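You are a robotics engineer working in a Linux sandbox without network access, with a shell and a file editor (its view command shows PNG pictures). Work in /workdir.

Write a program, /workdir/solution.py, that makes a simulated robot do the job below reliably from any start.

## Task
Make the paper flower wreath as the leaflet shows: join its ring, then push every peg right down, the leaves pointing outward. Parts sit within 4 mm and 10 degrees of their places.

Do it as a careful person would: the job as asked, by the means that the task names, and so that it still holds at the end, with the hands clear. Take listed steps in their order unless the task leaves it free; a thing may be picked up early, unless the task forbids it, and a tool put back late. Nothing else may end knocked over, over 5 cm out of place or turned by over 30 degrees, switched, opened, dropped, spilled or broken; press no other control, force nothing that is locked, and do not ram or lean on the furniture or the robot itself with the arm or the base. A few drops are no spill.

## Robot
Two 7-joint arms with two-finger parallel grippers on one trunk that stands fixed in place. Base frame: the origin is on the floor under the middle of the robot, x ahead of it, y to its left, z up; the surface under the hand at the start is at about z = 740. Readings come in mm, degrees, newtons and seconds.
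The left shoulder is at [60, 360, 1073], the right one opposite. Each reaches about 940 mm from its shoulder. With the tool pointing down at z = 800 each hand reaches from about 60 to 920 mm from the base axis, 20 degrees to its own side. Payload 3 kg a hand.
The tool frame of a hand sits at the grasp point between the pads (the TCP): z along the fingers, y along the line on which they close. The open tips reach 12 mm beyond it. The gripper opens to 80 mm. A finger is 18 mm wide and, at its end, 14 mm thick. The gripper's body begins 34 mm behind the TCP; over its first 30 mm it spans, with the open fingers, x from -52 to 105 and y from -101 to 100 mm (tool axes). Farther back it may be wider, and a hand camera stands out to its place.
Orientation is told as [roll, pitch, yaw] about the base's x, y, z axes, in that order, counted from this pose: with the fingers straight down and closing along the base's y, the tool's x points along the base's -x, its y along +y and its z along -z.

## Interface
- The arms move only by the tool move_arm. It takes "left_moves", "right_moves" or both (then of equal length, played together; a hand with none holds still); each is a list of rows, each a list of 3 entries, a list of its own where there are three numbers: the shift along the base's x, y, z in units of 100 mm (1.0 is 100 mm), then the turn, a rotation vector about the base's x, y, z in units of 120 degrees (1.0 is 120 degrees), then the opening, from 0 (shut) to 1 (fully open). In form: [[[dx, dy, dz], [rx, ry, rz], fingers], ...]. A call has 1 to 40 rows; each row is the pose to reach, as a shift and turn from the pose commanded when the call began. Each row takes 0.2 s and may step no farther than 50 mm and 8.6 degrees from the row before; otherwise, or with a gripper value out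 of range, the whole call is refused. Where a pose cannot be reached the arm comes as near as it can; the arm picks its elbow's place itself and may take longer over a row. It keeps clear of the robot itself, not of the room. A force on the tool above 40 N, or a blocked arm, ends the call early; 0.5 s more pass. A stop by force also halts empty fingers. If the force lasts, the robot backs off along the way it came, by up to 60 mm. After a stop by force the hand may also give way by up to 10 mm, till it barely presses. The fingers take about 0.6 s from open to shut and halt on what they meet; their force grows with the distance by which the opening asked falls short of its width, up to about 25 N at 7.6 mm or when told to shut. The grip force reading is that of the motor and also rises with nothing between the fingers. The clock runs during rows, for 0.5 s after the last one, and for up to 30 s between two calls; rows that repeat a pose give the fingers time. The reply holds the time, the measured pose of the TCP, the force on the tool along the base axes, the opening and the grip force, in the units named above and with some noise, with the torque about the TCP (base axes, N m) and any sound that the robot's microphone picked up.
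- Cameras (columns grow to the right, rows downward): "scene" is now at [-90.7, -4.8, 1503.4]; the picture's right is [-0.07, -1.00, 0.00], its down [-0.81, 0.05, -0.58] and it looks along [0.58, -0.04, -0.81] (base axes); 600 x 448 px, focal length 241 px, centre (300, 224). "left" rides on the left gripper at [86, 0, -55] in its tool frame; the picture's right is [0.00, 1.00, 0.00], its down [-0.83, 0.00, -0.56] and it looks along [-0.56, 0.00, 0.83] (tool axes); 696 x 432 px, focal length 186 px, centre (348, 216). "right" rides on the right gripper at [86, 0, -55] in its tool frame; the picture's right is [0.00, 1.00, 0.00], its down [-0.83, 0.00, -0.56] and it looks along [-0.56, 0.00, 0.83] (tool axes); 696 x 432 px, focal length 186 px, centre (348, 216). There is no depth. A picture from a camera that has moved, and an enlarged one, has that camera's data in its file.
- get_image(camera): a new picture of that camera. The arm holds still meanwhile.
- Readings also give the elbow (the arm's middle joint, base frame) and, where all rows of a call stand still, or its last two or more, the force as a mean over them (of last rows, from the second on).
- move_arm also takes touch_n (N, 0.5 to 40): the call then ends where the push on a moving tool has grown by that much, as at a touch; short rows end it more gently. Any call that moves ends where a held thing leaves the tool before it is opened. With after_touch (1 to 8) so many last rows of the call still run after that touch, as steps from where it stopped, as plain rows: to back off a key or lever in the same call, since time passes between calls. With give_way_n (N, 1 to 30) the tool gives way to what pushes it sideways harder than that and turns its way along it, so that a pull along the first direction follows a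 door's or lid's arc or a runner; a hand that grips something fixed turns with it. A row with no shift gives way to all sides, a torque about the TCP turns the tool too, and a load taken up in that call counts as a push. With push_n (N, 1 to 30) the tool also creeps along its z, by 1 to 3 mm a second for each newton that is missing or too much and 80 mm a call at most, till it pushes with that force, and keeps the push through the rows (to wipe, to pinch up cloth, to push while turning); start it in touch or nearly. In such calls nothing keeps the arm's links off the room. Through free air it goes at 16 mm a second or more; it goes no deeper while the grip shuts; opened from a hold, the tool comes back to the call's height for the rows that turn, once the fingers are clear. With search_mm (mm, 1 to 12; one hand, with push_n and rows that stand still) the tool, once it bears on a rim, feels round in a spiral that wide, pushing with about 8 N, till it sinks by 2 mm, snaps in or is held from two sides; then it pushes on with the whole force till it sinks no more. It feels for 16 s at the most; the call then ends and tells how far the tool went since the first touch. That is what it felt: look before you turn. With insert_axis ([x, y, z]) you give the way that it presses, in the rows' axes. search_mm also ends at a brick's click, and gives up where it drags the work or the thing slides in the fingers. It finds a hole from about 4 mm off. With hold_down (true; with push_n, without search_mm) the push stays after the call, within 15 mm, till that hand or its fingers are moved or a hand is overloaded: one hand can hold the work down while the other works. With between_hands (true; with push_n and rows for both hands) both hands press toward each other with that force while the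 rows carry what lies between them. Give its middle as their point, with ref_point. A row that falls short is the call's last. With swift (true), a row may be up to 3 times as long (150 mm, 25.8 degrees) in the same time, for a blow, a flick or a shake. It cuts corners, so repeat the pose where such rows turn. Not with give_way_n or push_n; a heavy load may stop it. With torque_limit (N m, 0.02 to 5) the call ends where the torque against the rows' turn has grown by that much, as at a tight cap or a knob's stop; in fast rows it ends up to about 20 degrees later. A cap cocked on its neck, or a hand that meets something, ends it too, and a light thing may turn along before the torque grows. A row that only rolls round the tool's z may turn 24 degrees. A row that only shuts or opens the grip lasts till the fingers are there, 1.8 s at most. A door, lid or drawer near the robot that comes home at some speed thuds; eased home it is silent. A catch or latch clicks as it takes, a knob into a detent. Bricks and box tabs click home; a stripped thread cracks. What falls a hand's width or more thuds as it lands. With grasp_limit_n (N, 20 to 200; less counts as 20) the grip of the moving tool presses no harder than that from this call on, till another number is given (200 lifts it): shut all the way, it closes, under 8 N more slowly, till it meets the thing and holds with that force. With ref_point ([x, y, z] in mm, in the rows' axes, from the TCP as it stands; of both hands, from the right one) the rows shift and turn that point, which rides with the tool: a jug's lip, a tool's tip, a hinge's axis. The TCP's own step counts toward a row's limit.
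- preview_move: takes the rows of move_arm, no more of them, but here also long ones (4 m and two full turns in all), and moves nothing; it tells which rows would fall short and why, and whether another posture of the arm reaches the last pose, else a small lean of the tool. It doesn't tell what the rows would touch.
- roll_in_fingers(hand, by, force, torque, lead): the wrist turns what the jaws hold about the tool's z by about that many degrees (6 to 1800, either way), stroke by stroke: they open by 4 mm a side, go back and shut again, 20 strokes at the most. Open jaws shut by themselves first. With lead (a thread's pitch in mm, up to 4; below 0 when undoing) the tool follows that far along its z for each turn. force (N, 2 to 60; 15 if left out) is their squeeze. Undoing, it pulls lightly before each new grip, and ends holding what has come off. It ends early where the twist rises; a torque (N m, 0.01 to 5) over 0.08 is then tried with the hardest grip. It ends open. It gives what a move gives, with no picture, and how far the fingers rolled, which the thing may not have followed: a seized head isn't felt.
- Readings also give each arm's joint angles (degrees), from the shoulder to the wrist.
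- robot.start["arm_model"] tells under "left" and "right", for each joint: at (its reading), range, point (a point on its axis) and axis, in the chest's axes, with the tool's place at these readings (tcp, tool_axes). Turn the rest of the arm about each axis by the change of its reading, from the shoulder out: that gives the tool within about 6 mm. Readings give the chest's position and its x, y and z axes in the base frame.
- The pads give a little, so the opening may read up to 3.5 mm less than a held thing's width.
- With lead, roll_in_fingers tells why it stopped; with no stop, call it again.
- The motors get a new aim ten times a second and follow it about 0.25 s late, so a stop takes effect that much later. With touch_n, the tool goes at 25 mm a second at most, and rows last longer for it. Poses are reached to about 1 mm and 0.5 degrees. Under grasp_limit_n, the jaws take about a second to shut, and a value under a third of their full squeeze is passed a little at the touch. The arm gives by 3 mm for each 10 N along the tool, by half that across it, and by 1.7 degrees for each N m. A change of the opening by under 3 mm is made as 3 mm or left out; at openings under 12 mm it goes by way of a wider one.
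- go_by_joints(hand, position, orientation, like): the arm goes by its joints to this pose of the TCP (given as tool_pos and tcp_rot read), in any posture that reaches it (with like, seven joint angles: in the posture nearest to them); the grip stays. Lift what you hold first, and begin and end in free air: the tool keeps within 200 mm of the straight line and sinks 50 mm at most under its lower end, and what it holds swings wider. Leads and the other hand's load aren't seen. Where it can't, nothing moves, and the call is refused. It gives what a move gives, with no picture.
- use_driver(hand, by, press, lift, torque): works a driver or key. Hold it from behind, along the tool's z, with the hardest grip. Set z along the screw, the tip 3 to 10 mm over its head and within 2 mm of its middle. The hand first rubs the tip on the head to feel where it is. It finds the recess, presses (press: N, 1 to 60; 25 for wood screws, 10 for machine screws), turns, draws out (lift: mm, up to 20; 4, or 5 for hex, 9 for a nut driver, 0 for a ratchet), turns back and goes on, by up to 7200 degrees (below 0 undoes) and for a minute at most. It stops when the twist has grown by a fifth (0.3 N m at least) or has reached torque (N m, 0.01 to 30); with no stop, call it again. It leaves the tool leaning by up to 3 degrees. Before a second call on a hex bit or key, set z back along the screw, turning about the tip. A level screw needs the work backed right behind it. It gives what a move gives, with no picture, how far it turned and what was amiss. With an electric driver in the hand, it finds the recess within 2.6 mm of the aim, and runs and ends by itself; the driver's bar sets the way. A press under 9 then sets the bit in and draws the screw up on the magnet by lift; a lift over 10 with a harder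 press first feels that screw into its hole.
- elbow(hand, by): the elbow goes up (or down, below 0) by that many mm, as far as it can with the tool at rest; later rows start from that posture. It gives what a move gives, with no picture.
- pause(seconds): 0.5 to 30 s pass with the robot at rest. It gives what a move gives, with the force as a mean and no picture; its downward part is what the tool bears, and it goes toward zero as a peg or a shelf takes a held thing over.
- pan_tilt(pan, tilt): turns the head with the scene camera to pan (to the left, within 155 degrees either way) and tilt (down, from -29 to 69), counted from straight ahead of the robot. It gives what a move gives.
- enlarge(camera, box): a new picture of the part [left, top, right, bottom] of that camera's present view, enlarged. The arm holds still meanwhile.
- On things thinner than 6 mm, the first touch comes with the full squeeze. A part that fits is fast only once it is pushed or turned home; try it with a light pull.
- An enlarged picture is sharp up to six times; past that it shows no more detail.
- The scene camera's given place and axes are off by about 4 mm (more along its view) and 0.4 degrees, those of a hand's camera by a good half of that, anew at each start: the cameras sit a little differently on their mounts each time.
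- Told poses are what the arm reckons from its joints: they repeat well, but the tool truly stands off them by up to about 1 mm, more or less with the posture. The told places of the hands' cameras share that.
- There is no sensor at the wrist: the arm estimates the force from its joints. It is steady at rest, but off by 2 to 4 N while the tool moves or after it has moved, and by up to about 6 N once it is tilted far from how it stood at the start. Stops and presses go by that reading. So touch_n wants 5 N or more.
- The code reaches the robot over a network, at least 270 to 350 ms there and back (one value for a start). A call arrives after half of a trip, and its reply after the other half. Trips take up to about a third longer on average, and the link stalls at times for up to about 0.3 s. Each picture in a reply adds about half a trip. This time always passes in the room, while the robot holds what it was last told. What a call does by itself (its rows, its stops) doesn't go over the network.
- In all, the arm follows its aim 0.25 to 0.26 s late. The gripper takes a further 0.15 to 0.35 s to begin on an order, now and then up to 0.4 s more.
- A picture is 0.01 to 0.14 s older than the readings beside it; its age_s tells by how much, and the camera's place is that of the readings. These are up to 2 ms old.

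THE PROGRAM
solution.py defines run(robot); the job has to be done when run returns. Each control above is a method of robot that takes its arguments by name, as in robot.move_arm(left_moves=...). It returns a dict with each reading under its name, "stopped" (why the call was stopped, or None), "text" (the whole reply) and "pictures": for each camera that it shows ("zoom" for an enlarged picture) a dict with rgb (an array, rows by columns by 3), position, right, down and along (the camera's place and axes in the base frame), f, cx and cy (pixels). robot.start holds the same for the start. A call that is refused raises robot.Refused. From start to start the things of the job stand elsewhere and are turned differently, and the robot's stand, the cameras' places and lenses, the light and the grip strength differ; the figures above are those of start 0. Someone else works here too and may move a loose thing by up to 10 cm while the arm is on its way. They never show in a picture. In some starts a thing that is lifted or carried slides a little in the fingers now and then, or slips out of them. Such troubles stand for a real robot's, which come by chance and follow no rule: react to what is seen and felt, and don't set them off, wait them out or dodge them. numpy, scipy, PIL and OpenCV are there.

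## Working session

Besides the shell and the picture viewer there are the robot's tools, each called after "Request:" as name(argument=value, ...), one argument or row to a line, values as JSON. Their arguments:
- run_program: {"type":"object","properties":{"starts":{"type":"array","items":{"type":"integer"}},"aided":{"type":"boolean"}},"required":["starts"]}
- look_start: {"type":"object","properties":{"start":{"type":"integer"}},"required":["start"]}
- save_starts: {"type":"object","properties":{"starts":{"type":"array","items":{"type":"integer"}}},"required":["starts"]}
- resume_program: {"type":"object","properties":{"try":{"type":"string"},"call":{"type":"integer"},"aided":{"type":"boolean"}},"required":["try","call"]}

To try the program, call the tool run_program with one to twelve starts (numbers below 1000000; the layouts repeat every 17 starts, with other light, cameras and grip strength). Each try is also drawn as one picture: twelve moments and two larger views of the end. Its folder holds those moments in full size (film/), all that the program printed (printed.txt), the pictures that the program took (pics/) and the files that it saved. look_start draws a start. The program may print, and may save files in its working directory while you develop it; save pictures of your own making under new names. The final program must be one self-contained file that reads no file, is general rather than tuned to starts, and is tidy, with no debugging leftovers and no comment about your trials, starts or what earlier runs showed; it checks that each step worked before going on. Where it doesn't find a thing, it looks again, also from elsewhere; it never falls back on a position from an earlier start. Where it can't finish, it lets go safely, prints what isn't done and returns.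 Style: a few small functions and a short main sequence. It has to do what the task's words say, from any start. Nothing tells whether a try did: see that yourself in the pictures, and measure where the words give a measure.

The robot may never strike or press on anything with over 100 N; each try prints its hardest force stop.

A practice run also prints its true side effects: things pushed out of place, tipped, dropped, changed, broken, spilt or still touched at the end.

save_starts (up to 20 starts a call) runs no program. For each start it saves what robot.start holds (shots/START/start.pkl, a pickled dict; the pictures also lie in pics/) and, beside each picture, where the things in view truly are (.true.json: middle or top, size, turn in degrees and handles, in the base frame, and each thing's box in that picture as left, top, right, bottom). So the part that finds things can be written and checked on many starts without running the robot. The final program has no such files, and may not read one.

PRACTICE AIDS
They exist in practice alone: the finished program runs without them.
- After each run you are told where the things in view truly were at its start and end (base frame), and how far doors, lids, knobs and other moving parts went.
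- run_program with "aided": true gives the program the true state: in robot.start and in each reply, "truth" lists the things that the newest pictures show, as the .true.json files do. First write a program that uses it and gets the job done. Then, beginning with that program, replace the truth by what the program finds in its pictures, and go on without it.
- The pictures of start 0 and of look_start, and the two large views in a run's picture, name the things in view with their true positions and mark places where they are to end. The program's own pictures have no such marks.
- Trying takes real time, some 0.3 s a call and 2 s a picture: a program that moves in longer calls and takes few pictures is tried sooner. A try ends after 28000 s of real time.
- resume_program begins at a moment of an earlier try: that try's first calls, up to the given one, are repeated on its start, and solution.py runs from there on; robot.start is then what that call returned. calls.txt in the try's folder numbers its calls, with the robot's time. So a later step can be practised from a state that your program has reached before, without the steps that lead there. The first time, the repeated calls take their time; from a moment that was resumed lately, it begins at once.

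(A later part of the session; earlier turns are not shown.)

Request:
run_program(
  starts=[4,9,13,5,7,10,12,15],
)

```text
start 4: the program ran to its end; ended at 1482 s after 923 calls; force stops 0; side effects: none; picture: runs/023_start4/film.png
truly, at the start (base frame, mm): wreath arc middle [426.0, -269.0, 758.0], turned -90.0 degrees; wreath arc middle [501.0, -269.0, 758.0], turned -90.0 degrees; wreath arc middle [576.0, -269.0, 758.0], turned -90.0 degrees; leaf sprig middle [707.0, 415.0, 764.0], turned 160.0 degrees; leaf sprig middle [712.0, 285.0, 755.0], turned 58.0 degrees; leaf sprig middle [677.0, -159.0, 760.0], turned 162.0 degrees; leaf sprig middle [672.0, -330.0, 765.0], turned -90.0 degrees; paper zinnia middle [425.0, 390.0, 772.0], turned -90.0 degrees; paper marigold middle [425.0, 312.0, 772.0], turned -90.0 degrees; paper zinnia middle [503.0, 390.0, 772.0], turned -90.0 degrees; paper marigold middle [389.0, 222.0, 771.0], turned -66.0 degrees; paper zinnia middle [469.0, 200.0, 771.0], turned 78.0 degrees; paper marigold middle [503.0, 312.0, 772.0], turned -90.0 degrees; paper zinnia middle [404.0, 89.0, 771.0], turned -157.0 degrees; paper marigold middle [581.0, 234.0, 772.0], turned -90.0 degrees; ribbon bow middle [607.0, 386.0, 765.0], turned -159.0 degrees
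truly, at the end (base frame, mm): wreath arc middle [553.0, -51.0, 758.0], turned 180.0 degrees; wreath arc middle [480.0, 31.0, 758.0], turned 90.0 degrees; wreath arc middle [562.0, 104.0, 758.0], turned 0.0 degrees; leaf sprig middle [473.0, 111.0, 770.0], turned 135.0 degrees; leaf sprig middle [643.0, 111.0, 769.0], turned 45.0 degrees; leaf sprig middle [642.0, -58.0, 769.0], turned -45.0 degrees; leaf sprig middle [473.0, -57.0, 770.0], turned -135.0 degrees; paper zinnia middle [526.0, -57.0, 776.0], turned 40.0 degrees; paper marigold middle [588.0, -58.0, 776.0], turned 35.0 degrees; paper zinnia middle [643.0, -4.0, 776.0], turned 114.0 degrees; paper marigold middle [473.0, -4.0, 776.0], turned -135.0 degrees; paper zinnia middle [588.0, 111.0, 776.0], turned 56.0 degrees; paper marigold middle [643.0, 57.0, 776.0], turned -160.0 degrees; paper zinnia middle [473.0, 57.0, 776.0], turned 91.0 degrees; paper marigold middle [527.0, 111.0, 776.0], turned -70.0 degrees; ribbon bow middle [693.0, 26.0, 771.0], turned 89.0 degrees
The wreath is done.

start 9: the program ran to its end; ended at 1651 s after 1023 calls; force stops 0; side effects: none; picture: runs/023_start9/film.png
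truly, at the start (base frame, mm): wreath arc middle [475.0, -269.0, 758.0], turned -90.0 degrees; wreath arc middle [550.0, -270.0, 758.0], turned -90.0 degrees; wreath arc middle [625.0, -270.0, 758.0], turned -90.0 degrees; leaf sprig middle [722.0, 367.0, 765.0], turned -90.0 degrees; leaf sprig middle [889.0, 322.0, 749.0], turned -166.0 degrees; leaf sprig middle [754.0, -123.0, 758.0], turned 103.0 degrees; leaf sprig middle [756.0, -314.0, 759.0], turned 17.0 degrees; paper zinnia middle [475.0, 390.0, 772.0], turned -90.0 degrees; paper marigold middle [475.0, 312.0, 772.0], turned -90.0 degrees; paper zinnia middle [553.0, 390.0, 772.0], turned -90.0 degrees; paper marigold middle [453.0, 153.0, 771.0], turned -98.0 degrees; paper zinnia middle [513.0, -55.0, 771.0], turned 123.0 degrees; paper marigold middle [553.0, 312.0, 772.0], turned -90.0 degrees; paper zinnia middle [631.0, 312.0, 772.0], turned -90.0 degrees; paper marigold middle [647.0, 159.0, 771.0], turned -69.0 degrees; ribbon bow middle [631.0, 390.0, 767.0], turned -90.0 degrees
truly, at the end (base frame, mm): wreath arc middle [603.0, -54.0, 758.0], turned -180.0 degrees; wreath arc middle [530.0, 27.0, 758.0], turned 91.0 degrees; wreath arc middle [611.0, 100.0, 758.0], turned 0.0 degrees; leaf sprig middle [691.0, 109.0, 769.0], turned 45.0 degrees; leaf sprig middle [522.0, 106.0, 770.0], turned 136.0 degrees; leaf sprig middle [693.0, -60.0, 769.0], turned -45.0 degrees; leaf sprig middle [523.0, -62.0, 769.0], turned -135.0 degrees; paper zinnia middle [692.0, -7.0, 776.0], turned 115.0 degrees; paper marigold middle [639.0, -60.0, 776.0], turned -69.0 degrees; paper zinnia middle [523.0, 53.0, 776.0], turned 116.0 degrees; paper marigold middle [576.0, 107.0, 776.0], turned 101.0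 degrees; paper zinnia middle [577.0, -61.0, 776.0], turned -36.0 degrees; paper marigold middle [523.0, -8.0, 776.0], turned 169.0 degrees; paper zinnia middle [637.0, 107.0, 776.0], turned 23.0 degrees; paper marigold middle [692.0, 55.0, 776.0], turned 148.0 degrees; ribbon bow middle [743.0, 24.0, 771.0], turned 91.0 degrees
The wreath is done.

start 13: the program ran to its end; ended at 1582 s after 956 calls; force stops 0; side effects: none; picture: runs/023_start13/film.png
truly, at the start (base frame, mm): wreath arc middle [326.0, -319.0, 758.0], turned -90.0 degrees; wreath arc middle [401.0, -319.0, 758.0], turned -90.0 degrees; wreath arc middle [476.0, -319.0, 758.0], turned -90.0 degrees; leaf sprig middle [611.0, 287.0, 758.0], turned -74.0 degrees; leaf sprig middle [607.0, 185.0, 758.0], turned 111.0 degrees; leaf sprig middle [624.0, -239.0, 753.0], turned 176.0 degrees; leaf sprig middle [603.0, -390.0, 753.0], turned -145.0 degrees; paper zinnia middle [302.0, 354.0, 771.0], turned -33.0 degrees; paper marigold middle [325.0, 262.0, 772.0], turned -90.0 degrees; paper zinnia middle [403.0, 340.0, 772.0], turned -90.0 degrees; paper marigold middle [342.0, 127.0, 771.0], turned 1.0 degrees; paper zinnia middle [321.0, 50.0, 771.0], turned -12.0 degrees; paper marigold middle [403.0, 262.0, 772.0], turned -90.0 degrees; paper zinnia middle [481.0, 262.0, 772.0], turned -90.0 degrees; paper marigold middle [490.0, 99.0, 771.0], turned 100.0 degrees; ribbon bow middle [494.0, 415.0, 750.0], turned -170.0 degrees
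truly, at the end (base frame, mm): wreath arc middle [452.0, -103.0, 758.0], turned -179.0 degrees; wreath arc middle [377.0, -23.0, 758.0], turned 91.0 degrees; wreath arc middle [457.0, 52.0, 758.0], turned 1.0 degrees; leaf sprig middle [368.0, 57.0, 770.0], turned 136.0 degrees; leaf sprig middle [537.0, 60.0, 771.0], turned 46.0 degrees; leaf sprig middle [541.0, -109.0, 769.0], turned -44.0 degrees; leaf sprig middle [371.0, -112.0, 769.0], turned -134.0 degrees; paper zinnia middle [426.0, -111.0, 776.0], turned -52.0 degrees; paper marigold middle [371.0, -58.0, 776.0], turned -41.0 degrees; paper zinnia middle [540.0, -54.0, 776.0], turned 92.0 degrees; paper marigold middle [422.0, 59.0, 776.0], turned 97.0 degrees; paper zinnia middle [483.0, 59.0, 776.0], turned -50.0 degrees; paper marigold middle [538.0, 7.0, 776.0], turned -159.0 degrees; paper zinnia middle [370.0, 3.0, 776.0], turned 161.0 degrees; paper marigold middle [487.0, -109.0, 776.0], turned 127.0 degrees; ribbon bow middle [590.0, -23.0, 771.0], turned -88.0 degrees
Trying again: the left hand did not get to [455. -25. 855.].
The wreath is done.

start 5: the program ran to its end; ended at 1630 s after 999 calls; force stops 0; side effects: wreath marigold broken; picture: runs/023_start5/film.png
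truly, at the start (base frame, mm): wreath arc middle [326.0, -269.0, 758.0], turned -90.0 degrees; wreath arc middle [401.0, -269.0, 758.0], turned -90.0 degrees; wreath arc middle [476.0, -269.0, 758.0], turned -90.0 degrees; leaf sprig middle [568.0, 337.0, 758.0], turned -161.0 degrees; leaf sprig middle [573.0, 242.0, 758.0], turned -176.0 degrees; leaf sprig middle [624.0, -212.0, 754.0], turned -58.0 degrees; leaf sprig middle [632.0, -317.0, 754.0], turned -3.0 degrees; paper zinnia middle [325.0, 390.0, 772.0], turned -90.0 degrees; paper marigold middle [325.0, 312.0, 772.0], turned -90.0 degrees; paper zinnia middle [403.0, 390.0, 772.0], turned -90.0 degrees; paper marigold middle [409.0, -86.0, 771.0], turned -53.0 degrees; paper zinnia middle [372.0, 63.0, 771.0], turned -102.0 degrees; paper marigold middle [403.0, 312.0, 772.0], turned -90.0 degrees; paper zinnia middle [481.0, 312.0, 772.0], turned -90.0 degrees; paper marigold middle [304.0, 160.0, 771.0], turned 14.0 degrees; ribbon bow middle [481.0, 390.0, 767.0], turned -90.0 degrees
truly, at the end (base frame, mm): wreath arc middle [451.0, -55.0, 758.0], turned -179.0 degrees; wreath arc middle [377.0, 25.0, 758.0], turned 91.0 degrees; wreath arc middle [458.0, 100.0, 758.0], turned 2.0 degrees; leaf sprig middle [368.0, 104.0, 771.0], turned 137.0 degrees; leaf sprig middle [538.0, 109.0, 769.0], turned 46.0 degrees; leaf sprig middle [540.0, -60.0, 771.0], turned -44.0 degrees; leaf sprig middle [371.0, -64.0, 769.0], turned -134.0 degrees; paper zinnia middle [425.0, -62.0, 776.0], turned 176.0 degrees; paper marigold middle [371.0, -10.0, 776.0], turned 40.0 degrees; paper zinnia middle [539.0, -7.0, 776.0], turned 116.0 degrees; paper marigold middle [487.0, -61.0, 776.0], turned -8.0 degrees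; paper zinnia middle [484.0, 107.0, 776.0], turned -121.0 degrees; paper marigold middle [539.0, 54.0, 776.0], turned -144.0 degrees; paper zinnia middle [370.0, 51.0, 776.0], turned 121.0 degrees; paper marigold middle [422.0, 105.0, 776.0], turned -99.0 degrees; ribbon bow middle [589.0, 24.0, 771.0], turned 91.0 degrees
Trying again: the left hand did not get to [344.  54. 850.].
The wreath is done.

start 7: the program ran to its end; ended at 1525 s after 954 calls; force stops 0; side effects: none; picture: runs/023_start7/film.png
truly, at the start (base frame, mm): wreath arc middle [376.0, -319.0, 758.0], turned -90.0 degrees; wreath arc middle [451.0, -319.0, 758.0], turned -90.0 degrees; wreath arc middle [526.0, -319.0, 758.0], turned -90.0 degrees; leaf sprig middle [695.0, 347.0, 753.0], turned 51.0 degrees; leaf sprig middle [570.0, 125.0, 758.0], turned 64.0 degrees; leaf sprig middle [838.0, -308.0, 749.0], turned 5.0 degrees; leaf sprig middle [608.0, -385.0, 758.0], turned -47.0 degrees; paper zinnia middle [375.0, 340.0, 772.0], turned -90.0 degrees; paper marigold middle [375.0, 262.0, 772.0], turned -90.0 degrees; paper zinnia middle [453.0, 340.0, 772.0], turned -90.0 degrees; paper marigold middle [369.0, -51.0, 771.0], turned 89.0 degrees; paper zinnia middle [453.0, 184.0, 772.0], turned -90.0 degrees; paper marigold middle [453.0, 262.0, 772.0], turned -90.0 degrees; paper zinnia middle [531.0, 262.0, 772.0], turned -90.0 degrees; paper marigold middle [387.0, 101.0, 771.0], turned -125.0 degrees; ribbon bow middle [531.0, 340.0, 767.0], turned -90.0 degrees
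truly, at the end (base frame, mm): wreath arc middle [500.0, -101.0, 758.0], turned 179.0 degrees; wreath arc middle [429.0, -18.0, 758.0], turned 89.0 degrees; wreath arc middle [512.0, 53.0, 758.0], turned -1.0 degrees; leaf sprig middle [423.0, 62.0, 769.0], turned 134.0 degrees; leaf sprig middle [593.0, 59.0, 769.0], turned 44.0 degrees; leaf sprig middle [420.0, -108.0, 769.0], turned -135.0 degrees; leaf sprig middle [589.0, -109.0, 770.0], turned -46.0 degrees; paper zinnia middle [474.0, -107.0, 776.0], turned -6.0 degrees; paper marigold middle [421.0, -54.0, 776.0], turned 33.0 degrees; paper zinnia middle [590.0, -56.0, 776.0], turned 98.0 degrees; paper marigold middle [535.0, -108.0, 776.0], turned 123.0 degrees; paper zinnia middle [539.0, 60.0, 776.0], turned -157.0 degrees; paper marigold middle [477.0, 61.0, 776.0], turned -86.0 degrees; paper zinnia middle [422.0, 8.0, 776.0], turned -83.0 degrees; paper marigold middle [592.0, 5.0, 776.0], turned 88.0 degrees; ribbon bow middle [642.0, -27.0, 771.0], turned 89.0 degrees
The wreath is done.

start 10: the program ran to its end; ended at 1575 s after 958 calls; force stops 0; side effects: none; picture: runs/023_start10/film.png
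truly, at the start (base frame, mm): wreath arc middle [426.0, -269.0, 758.0], turned -90.0 degrees; wreath arc middle [501.0, -269.0, 758.0], turned -90.0 degrees; wreath arc middle [576.0, -269.0, 758.0], turned -90.0 degrees; leaf sprig middle [719.0, 389.0, 753.0], turned 146.0 degrees; leaf sprig middle [704.0, 193.0, 758.0], turned 87.0 degrees; leaf sprig middle [854.0, -337.0, 749.0], turned 43.0 degrees; leaf sprig middle [686.0, -372.0, 753.0], turned 66.0 degrees; paper zinnia middle [395.0, 412.0, 771.0], turned 155.0 degrees; paper marigold middle [425.0, 312.0, 772.0], turned -90.0 degrees; paper zinnia middle [503.0, 390.0, 772.0], turned -90.0 degrees; paper marigold middle [411.0, -51.0, 771.0], turned 157.0 degrees; paper zinnia middle [473.0, 75.0, 771.0], turned 125.0 degrees; paper marigold middle [503.0, 312.0, 772.0], turned -90.0 degrees; paper zinnia middle [581.0, 312.0, 772.0], turned -90.0 degrees; paper marigold middle [386.0, 47.0, 771.0], turned 139.0 degrees; ribbon bow middle [581.0, 390.0, 767.0], turned -90.0 degrees
truly, at the end (base frame, mm): wreath arc middle [552.0, -52.0, 758.0], turned -180.0 degrees; wreath arc middle [479.0, 30.0, 758.0], turned 90.0 degrees; wreath arc middle [560.0, 103.0, 758.0], turned 0.0 degrees; leaf sprig middle [471.0, 110.0, 769.0], turned 135.0 degrees; leaf sprig middle [640.0, 110.0, 770.0], turned 45.0 degrees; leaf sprig middle [472.0, -59.0, 769.0], turned -135.0 degrees; leaf sprig middle [641.0, -58.0, 770.0], turned -45.0 degrees; paper zinnia middle [527.0, -59.0, 776.0], turned 150.0 degrees; paper marigold middle [588.0, -59.0, 776.0], turned -55.0 degrees; paper zinnia middle [641.0, -5.0, 776.0], turned 86.0 degrees; paper marigold middle [472.0, -5.0, 776.0], turned -105.0 degrees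; paper zinnia middle [586.0, 110.0, 776.0], turned -149.0 degrees; paper marigold middle [640.0, 57.0, 776.0], turned -159.0 degrees; paper zinnia middle [472.0, 56.0, 776.0], turned 129.0 degrees; paper marigold middle [525.0, 111.0, 776.0], turned -54.0 degrees; ribbon bow middle [691.0, 27.0, 771.0], turned 90.0 degrees
Trying again: the fingers missed the arc.
Trying again: the sprig has moved.
Trying again: the sprig has moved.
The wreath is done.

start 12: the program ran to its end; ended at 1534 s after 930 calls; force stops 0; side effects: none; picture: runs/023_start12/film.png
truly, at the start (base frame, mm): wreath arc middle [376.0, -319.0, 758.0], turned -90.0 degrees; wreath arc middle [451.0, -319.0, 758.0], turned -90.0 degrees; wreath arc middle [526.0, -319.0, 758.0], turned -90.0 degrees; leaf sprig middle [659.0, 325.0, 755.0], turned 36.0 degrees; leaf sprig middle [688.0, 235.0, 754.0], turned 0.0 degrees; leaf sprig middle [624.0, -183.0, 758.0], turned -5.0 degrees; leaf sprig middle [623.0, -407.0, 758.0], turned -114.0 degrees; paper zinnia middle [375.0, 340.0, 772.0], turned -90.0 degrees; paper marigold middle [375.0, 262.0, 772.0], turned -90.0 degrees; paper zinnia middle [453.0, 340.0, 772.0], turned -90.0 degrees; paper marigold middle [400.0, 97.0, 771.0], turned 38.0 degrees; paper zinnia middle [453.0, 184.0, 772.0], turned -90.0 degrees; paper marigold middle [453.0, 262.0, 772.0], turned -91.0 degrees; paper zinnia middle [498.0, 242.0, 766.0], turned -11.0 degrees; paper marigold middle [556.0, 146.0, 766.0], turned -73.0 degrees; ribbon bow middle [531.0, 340.0, 767.0], turned -90.0 degrees
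truly, at the end (base frame, mm): wreath arc middle [501.0, -103.0, 758.0], turned 179.0 degrees; wreath arc middle [429.0, -20.0, 758.0], turned 89.0 degrees; wreath arc middle [511.0, 52.0, 758.0], turned 0.0 degrees; leaf sprig middle [422.0, 59.0, 769.0], turned 135.0 degrees; leaf sprig middle [590.0, 58.0, 770.0], turned 45.0 degrees; leaf sprig middle [590.0, -111.0, 769.0], turned -46.0 degrees; leaf sprig middle [421.0, -110.0, 769.0], turned -136.0 degrees; paper zinnia middle [475.0, -109.0, 776.0], turned -20.0 degrees; paper marigold middle [537.0, -110.0, 776.0], turned 5.0 degrees; paper zinnia middle [590.0, -56.0, 776.0], turned 116.0 degrees; paper marigold middle [422.0, -55.0, 776.0], turned -150.0 degrees; paper zinnia middle [537.0, 59.0, 776.0], turned 159.0 degrees; paper marigold middle [590.0, 5.0, 776.0], turned -159.0 degrees; paper zinnia middle [422.0, 6.0, 776.0], turned -83.0 degrees; paper marigold middle [476.0, 59.0, 776.0], turned -12.0 degrees; ribbon bow middle [641.0, -27.0, 771.0], turned 89.0 degrees
Trying again: the arc is not where it was.
The wreath is done.

start 15: the program ran to its end; ended at 1563 s after 999 calls; force stops 1, the hardest at 40 N; side effects: none; picture: runs/023_start15/film.png
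truly, at the start (base frame, mm): wreath arc middle [376.0, -219.0, 758.0], turned -90.0 degrees; wreath arc middle [451.0, -219.0, 758.0], turned -90.0 degrees; wreath arc middle [525.0, -219.0, 758.0], turned -90.0 degrees; leaf sprig middle [667.0, 423.0, 758.0], turned -86.0 degrees; leaf sprig middle [617.0, 324.0, 764.0], turned 3.0 degrees; leaf sprig middle [662.0, -173.0, 754.0], turned 43.0 degrees; leaf sprig middle [622.0, -280.0, 765.0], turned -90.0 degrees; paper zinnia middle [375.0, 440.0, 772.0], turned -90.0 degrees; paper marigold middle [375.0, 362.0, 772.0], turned -90.0 degrees; paper zinnia middle [453.0, 440.0, 772.0], turned -90.0 degrees; paper marigold middle [373.0, 150.0, 771.0], turned 169.0 degrees; paper zinnia middle [397.0, 67.0, 771.0], turned 155.0 degrees; paper marigold middle [453.0, 362.0, 772.0], turned -90.0 degrees; paper zinnia middle [531.0, 362.0, 772.0], turned -90.0 degrees; paper marigold middle [416.0, 250.0, 771.0], turned -24.0 degrees; ribbon bow middle [561.0, 437.0, 759.0], turned -86.0 degrees
truly, at the end (base frame, mm): wreath arc middle [501.0, -1.0, 758.0], turned 180.0 degrees; wreath arc middle [428.0, 80.0, 758.0], turned 90.0 degrees; wreath arc middle [510.0, 153.0, 758.0], turned 0.0 degrees; leaf sprig middle [420.0, 161.0, 769.0], turned 135.0 degrees; leaf sprig middle [590.0, 161.0, 769.0], turned 45.0 degrees; leaf sprig middle [589.0, -8.0, 771.0], turned -45.0 degrees; leaf sprig middle [421.0, -9.0, 770.0], turned -135.0 degrees; paper zinnia middle [475.0, -8.0, 776.0], turned -141.0 degrees; paper marigold middle [536.0, -8.0, 776.0], turned -81.0 degrees; paper zinnia middle [590.0, 45.0, 776.0], turned 115.0 degrees; paper marigold middle [474.0, 161.0, 776.0], turned 84.0 degrees;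 paper zinnia middle [536.0, 160.0, 776.0], turned -65.0 degrees; paper marigold middle [590.0, 107.0, 776.0], turned -173.0 degrees; paper zinnia middle [421.0, 106.0, 776.0], turned -156.0 degrees; paper marigold middle [420.0, 45.0, 776.0], turned -64.0 degrees; ribbon bow middle [640.0, 76.0, 771.0], turned 91.0 degrees
Trying again: the sprig has moved.
Trying again: the fingers met something beside the sprig.
Trying again: the fingers met something beside the sprig.
Trying again: the right hand did not get to [505.  76. 855.].
The wreath is done.
```

```bash
cd /workdir; grep -n -E "heard|crack" runs/023_*/spy.txt | sed -E 's/\(.*\)//' | cut -c1-160; grep -B12 -A14 SETBACK runs/023_start5/log.txt | cut -c1-190; for r in runs/023_*; do echo $r $(awk '$3=="gap"{printf "%s/%s ", $4,$5}' $r/log.txt); done
```

```text
runs/023_start5/spy.txt:891:891 move_arm 1452.7  heard: crack
209 c809 tap 4 12.75 12.05 [-0.58 -0.04] [0.6, 1.0, 0.1]
210 c810 tap 6.5 19.25 12.36 [-0.4  -0.05] [-4.0, 3.9, 14.1]
211 c819 fit_ring 358 [-0.5  -0.2  -0.29 -0.28]
212 c819 part left marigold 2057.46 [537.94  53.76 754.62   0.     0.     0.  ] 0.0
213 c819 check [ -0.65  -0.24   0.92   0.     0.   -20.96]
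214 c824 survey 0 mar[326. 307.] bow[485. 385.]
215 c832 part left marigold 1917.86 [317.51 314.72 751.32   8.1   20.61  -3.99] 22.14
216 c833 grasp 2.79 [328.92 309.77 781.88 -64.04   8.82  20.31] [ -0.  -0.  33.  -0.  -0. -60.] 46
217 c836 still 1691.22 [-0.05  0.61]
218 c838 gap 46.1 18.1 [-2.0, -0.1, 0.5]
219 c852 held marigold 865.75 [  3.69   0.49   1.88  -7.54 -19.57  -0.    -0.33]
220 c853 seat 2 15.33 [ 368.56   -7.67  784.7  -234.39   -5.28  -20.45]
221 c855 SETBACK the left hand did not get to [344.  54. 850.] stopped in row 14 (left hand): the held thing left the tool; the commanded pose is now the measured one
222 c857 set_down [ 379.96 -173.41  767.  ] [ 382.2  -175.89  780.    -60.      7.25   19.83] 0.0
223 c869 survey 0 mar[449. -14.] bow[485. 385.]
224 c876 fit_ring 289 [-0.62 -0.99  0.5  -0.31]
225 c876 part left marigold 1730.55 [ 462.44  -16.42  792.86   -1.47 -179.08    1.48] 178.69
226 c877 grasp 33.44 [462.49 -16.37 795.86 -90.94  -0.94   0.91] [  -0.      0.     -3.   -127.28  127.28    0.  ] 7
227 c880 still 1748.92 [-0.01  0.7 ]
228 c882 gap 7.0 25.8 [-0.6, 1.3, -0.3]
229 c886 meet [424.2   26.5  911.2  -30.7  -90.     0.47] [424.92  -6.95 911.06  45.04  90.23  -0.15]
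230 c889 met [ 0.84  0.33  0.75  0.12 -0.2   0.43]
231 c890 gap 43.2 17.2 [1.4, 2.0, -1.2]
232 c905 held marigold 573.09 [-0.09  1.41 -0.48 -0.98 -0.38  0.    0.01]
233 c906 seat 2 2.64 [370.05 -10.77 784.72 126.23  -0.45  -0.71]
234 c909 hole 0.47 [-0.6  0.7  0. ]
235 c919 tap 7.5 4.61 3.81 [ 0.32 -0.29] [1.1, -1.2, 0.6]
runs/023_start10 45.8/18.4 14.1/15.7 14.1/18.0 14.1/16.0 14.1/16.6 45.8/17.8 46.1/16.6 46.1/17.9 45.4/17.9 45.8/18.0 45.1/17.6 46.1/18.4 46.1/17.8 17.6/18.9
runs/023_start12 45.6/18.7 14.4/18.8 14.0/18.4 14.0/19.4 14.0/18.9 46.0/18.1 46.0/20.0 46.0/19.7 46.0/19.1 46.0/19.9 45.6/19.6 46.0/20.1 44.9/19.3 17.6/18.2
runs/023_start13 46.0/18.1 45.5/17.8 14.0/18.3 14.2/18.2 14.0/17.8 14.0/17.2 46.0/17.8 46.0/18.2 46.2/18.2 45.2/18.2 45.0/18.2 46.0/18.0 46.2/17.6 45.2/18.5 46.0/18.1 71.5/18.7
runs/023_start15 45.5/19.4 45.2/19.6 14.2/17.9 14.5/17.7 13.9/17.8 13.9/19.1 14.2/18.2 44.7/18.5 45.8/20.0 44.7/19.5 44.7/20.1 46.1/20.0 45.8/19.2 46.1/20.0 46.1/19.8 71.6/21.1
runs/023_start4 14.1/18.7 14.1/17.8 14.1/19.5 14.1/18.9 45.6/18.8 46.0/19.3 44.8/17.4 46.0/18.8 46.0/19.3 45.2/19.0 46.0/19.2 44.8/17.8 17.5/17.3
runs/023_start5 45.1/17.5 45.6/17.2 14.4/16.9 14.4/17.3 14.4/17.4 14.4/16.9 46.3/17.0 46.3/16.2 44.9/17.2 46.3/16.7 45.6/17.5 46.3/16.4 46.1/17.5 46.1/18.1 7.0/25.8 43.2/17.2 17.3/17.9
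runs/023_start7 46.2/17.0 46.2/17.5 14.3/18.6 14.3/19.6 14.3/17.6 14.1/18.8 44.9/17.9 44.9/18.7 44.9/18.6 46.2/17.1 46.2/16.9 46.0/16.8 46.2/17.1 46.2/16.5 17.4/17.8
runs/023_start9 46.0/19.9 46.0/18.5 14.1/19.8 14.4/18.2 14.1/18.8 14.1/18.6 45.2/20.1 44.8/17.8 44.8/19.5 44.8/19.7 46.0/18.9 46.0/19.2 46.0/19.2 46.4/19.4 17.5/16.5
```

```bash
cd /workdir; for r in runs/023_*; do echo $r; awk '$3=="held"{k=substr($4,1,1); printf " | %s", k} $3=="tap" && $4=="7.5"{printf " %.1f", $6} $3=="rock"{printf " R%.1f", $4} $3=="tap" && $4=="6.5"{gsub(/\]/,"",$NF); printf " →%.1f(%d)", $6, $NF} $3=="check" && k=="s"{gsub(/[\[\]]/," "); printf " z%.1f", $6} END{print ""}' $r/log.txt; done
```

```text
runs/023_start10
 | s 4.9 →12.4(13) z1.1 | s 3.8 →12.5(12) z2.8 | s 4.2 →13.9(11) z1.3 | s 4.0 →13.8(12) z3.1 | z 4.1 →12.5(12) | z 5.0 →12.9(15) | z 4.4 →12.4(12) | z 4.9 →12.4(11) | m 3.7 →13.3(14) | m 4.8 →13.3(12) | m 4.0 →12.1(11) | m 4.3 →12.2(13) | b 4.7 →13.0(12)
runs/023_start12
 | s 4.5 →13.2(12) z1.3 | s 4.6 →12.6(13) z2.2 | s 4.4 →13.8(12) z2.0 | s 4.9 →14.2(11) z2.9 | z 4.8 →12.5(13) | z 4.2 →13.0(18) | z 5.1 →12.6(11) | z 4.7 →13.4(13) | m 4.6 →12.6(15) | m 5.0 →13.3(13) | m 4.2 →12.7(13) | m 4.2 →12.9(14) | b 4.3 →13.1(9)
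runs/023_start13
 | s 3.9 →13.2(11) z1.8 | s 1.6 R2.5 R7.7 R12.8 →13.2(15) z1.9 | s 4.4 →14.7(12) z2.6 | s 4.6 →13.3(13) z2.8 | z 3.8 →12.5(15) | z 3.7 →13.0(15) | z 4.5 →12.8(13) | z 4.1 →13.0(13) | m 4.8 →13.2(14) | m 4.6 →13.0(16) | m 4.6 →12.8(14) | m 4.5 →13.3(14) | b 4.2 →13.1(13)
runs/023_start15
 | s 4.9 →13.0(11) z0.8 | s -0.2 R-0.1 4.4 R11.8 →13.2(14) z0.7 | s 3.8 →13.6(14) z1.2 | s 4.8 →13.3(10) z2.1 | z 4.0 →12.1(16) | z 4.4 →12.3(19) | z 4.0 →12.2(16) | z 4.2 →12.4(17) | m 4.4 →12.4(17) | m 4.4 →12.0(17) | m 4.5 →12.8(16) | m 4.6 →12.0(16) | b 4.2 →12.1(19)
runs/023_start4
 | s 4.0 →13.4(8) z1.5 | s 4.5 →12.2(13) z1.1 | s 4.5 →13.9(11) z2.6 | s 4.8 →12.2(17) z2.5 | z 4.3 →12.4(19) | z 4.5 →12.3(17) | z 4.5 →12.7(12) | z 5.0 →13.0(16) | m 4.3 →12.6(17) | m 4.8 →12.6(15) | m 3.8 →12.3(12) | m 4.2 →12.7(13) | b 5.3 →13.2(10)
runs/023_start5
 | s 5.1 →12.6(14) z2.2 | s 1.8 R3.9 R7.4 R12.7 →13.3(13) z0.3 | s 4.8 →12.9(13) z2.0 | s 4.6 →13.6(15) z2.6 | z 4.5 →12.4(14) | z 4.1 →12.0(18) | z 3.8 →12.2(13) | z 5.3 →12.7(17) | m 4.6 →10.8(19) R10.8 | m 3.8 →12.3(17) | m 3.9 →12.4(14) | m | m 3.8 →13.0(15) | b 4.3 →12.6(11)
runs/023_start7
 | s 4.4 →13.0(15) z1.0 | s 1.1 R4.6 →14.4(9) z1.1 | s 4.7 →13.2(14) z2.0 | s 4.5 →14.0(12) z3.0 | z 4.7 →13.1(16) | z 5.4 →12.9(21) | z 4.8 →13.1(10) | z 4.5 →13.4(12) | m 4.5 →13.5(11) | m 5.1 →13.0(14) | m 4.2 →13.1(15) | m 4.3 →13.1(16) | b 4.3 →13.8(12)
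runs/023_start9
 | s 4.4 →13.0(11) z0.7 | s 5.3 →12.9(14) z1.2 | s 5.1 →13.8(14) z1.6 | s -0.3 R0.1 0.1 R0.1 0.1 R0.2 0.1 R0.1 0.0 R-0.0 0.5 R0.5 -0.1 R0.0 | s 5.0 →12.2(17) z1.7 | z 4.2 →12.9(13) | z 4.6 →12.7(12) | z 5.0 →12.2(16) | z 4.6 →12.3(12) | m 3.8 →12.7(14) | m 4.1 →12.2(10) | m 5.2 →12.3(16) | m 4.7 →12.3(13) | b 4.4 →12.8(10)
```

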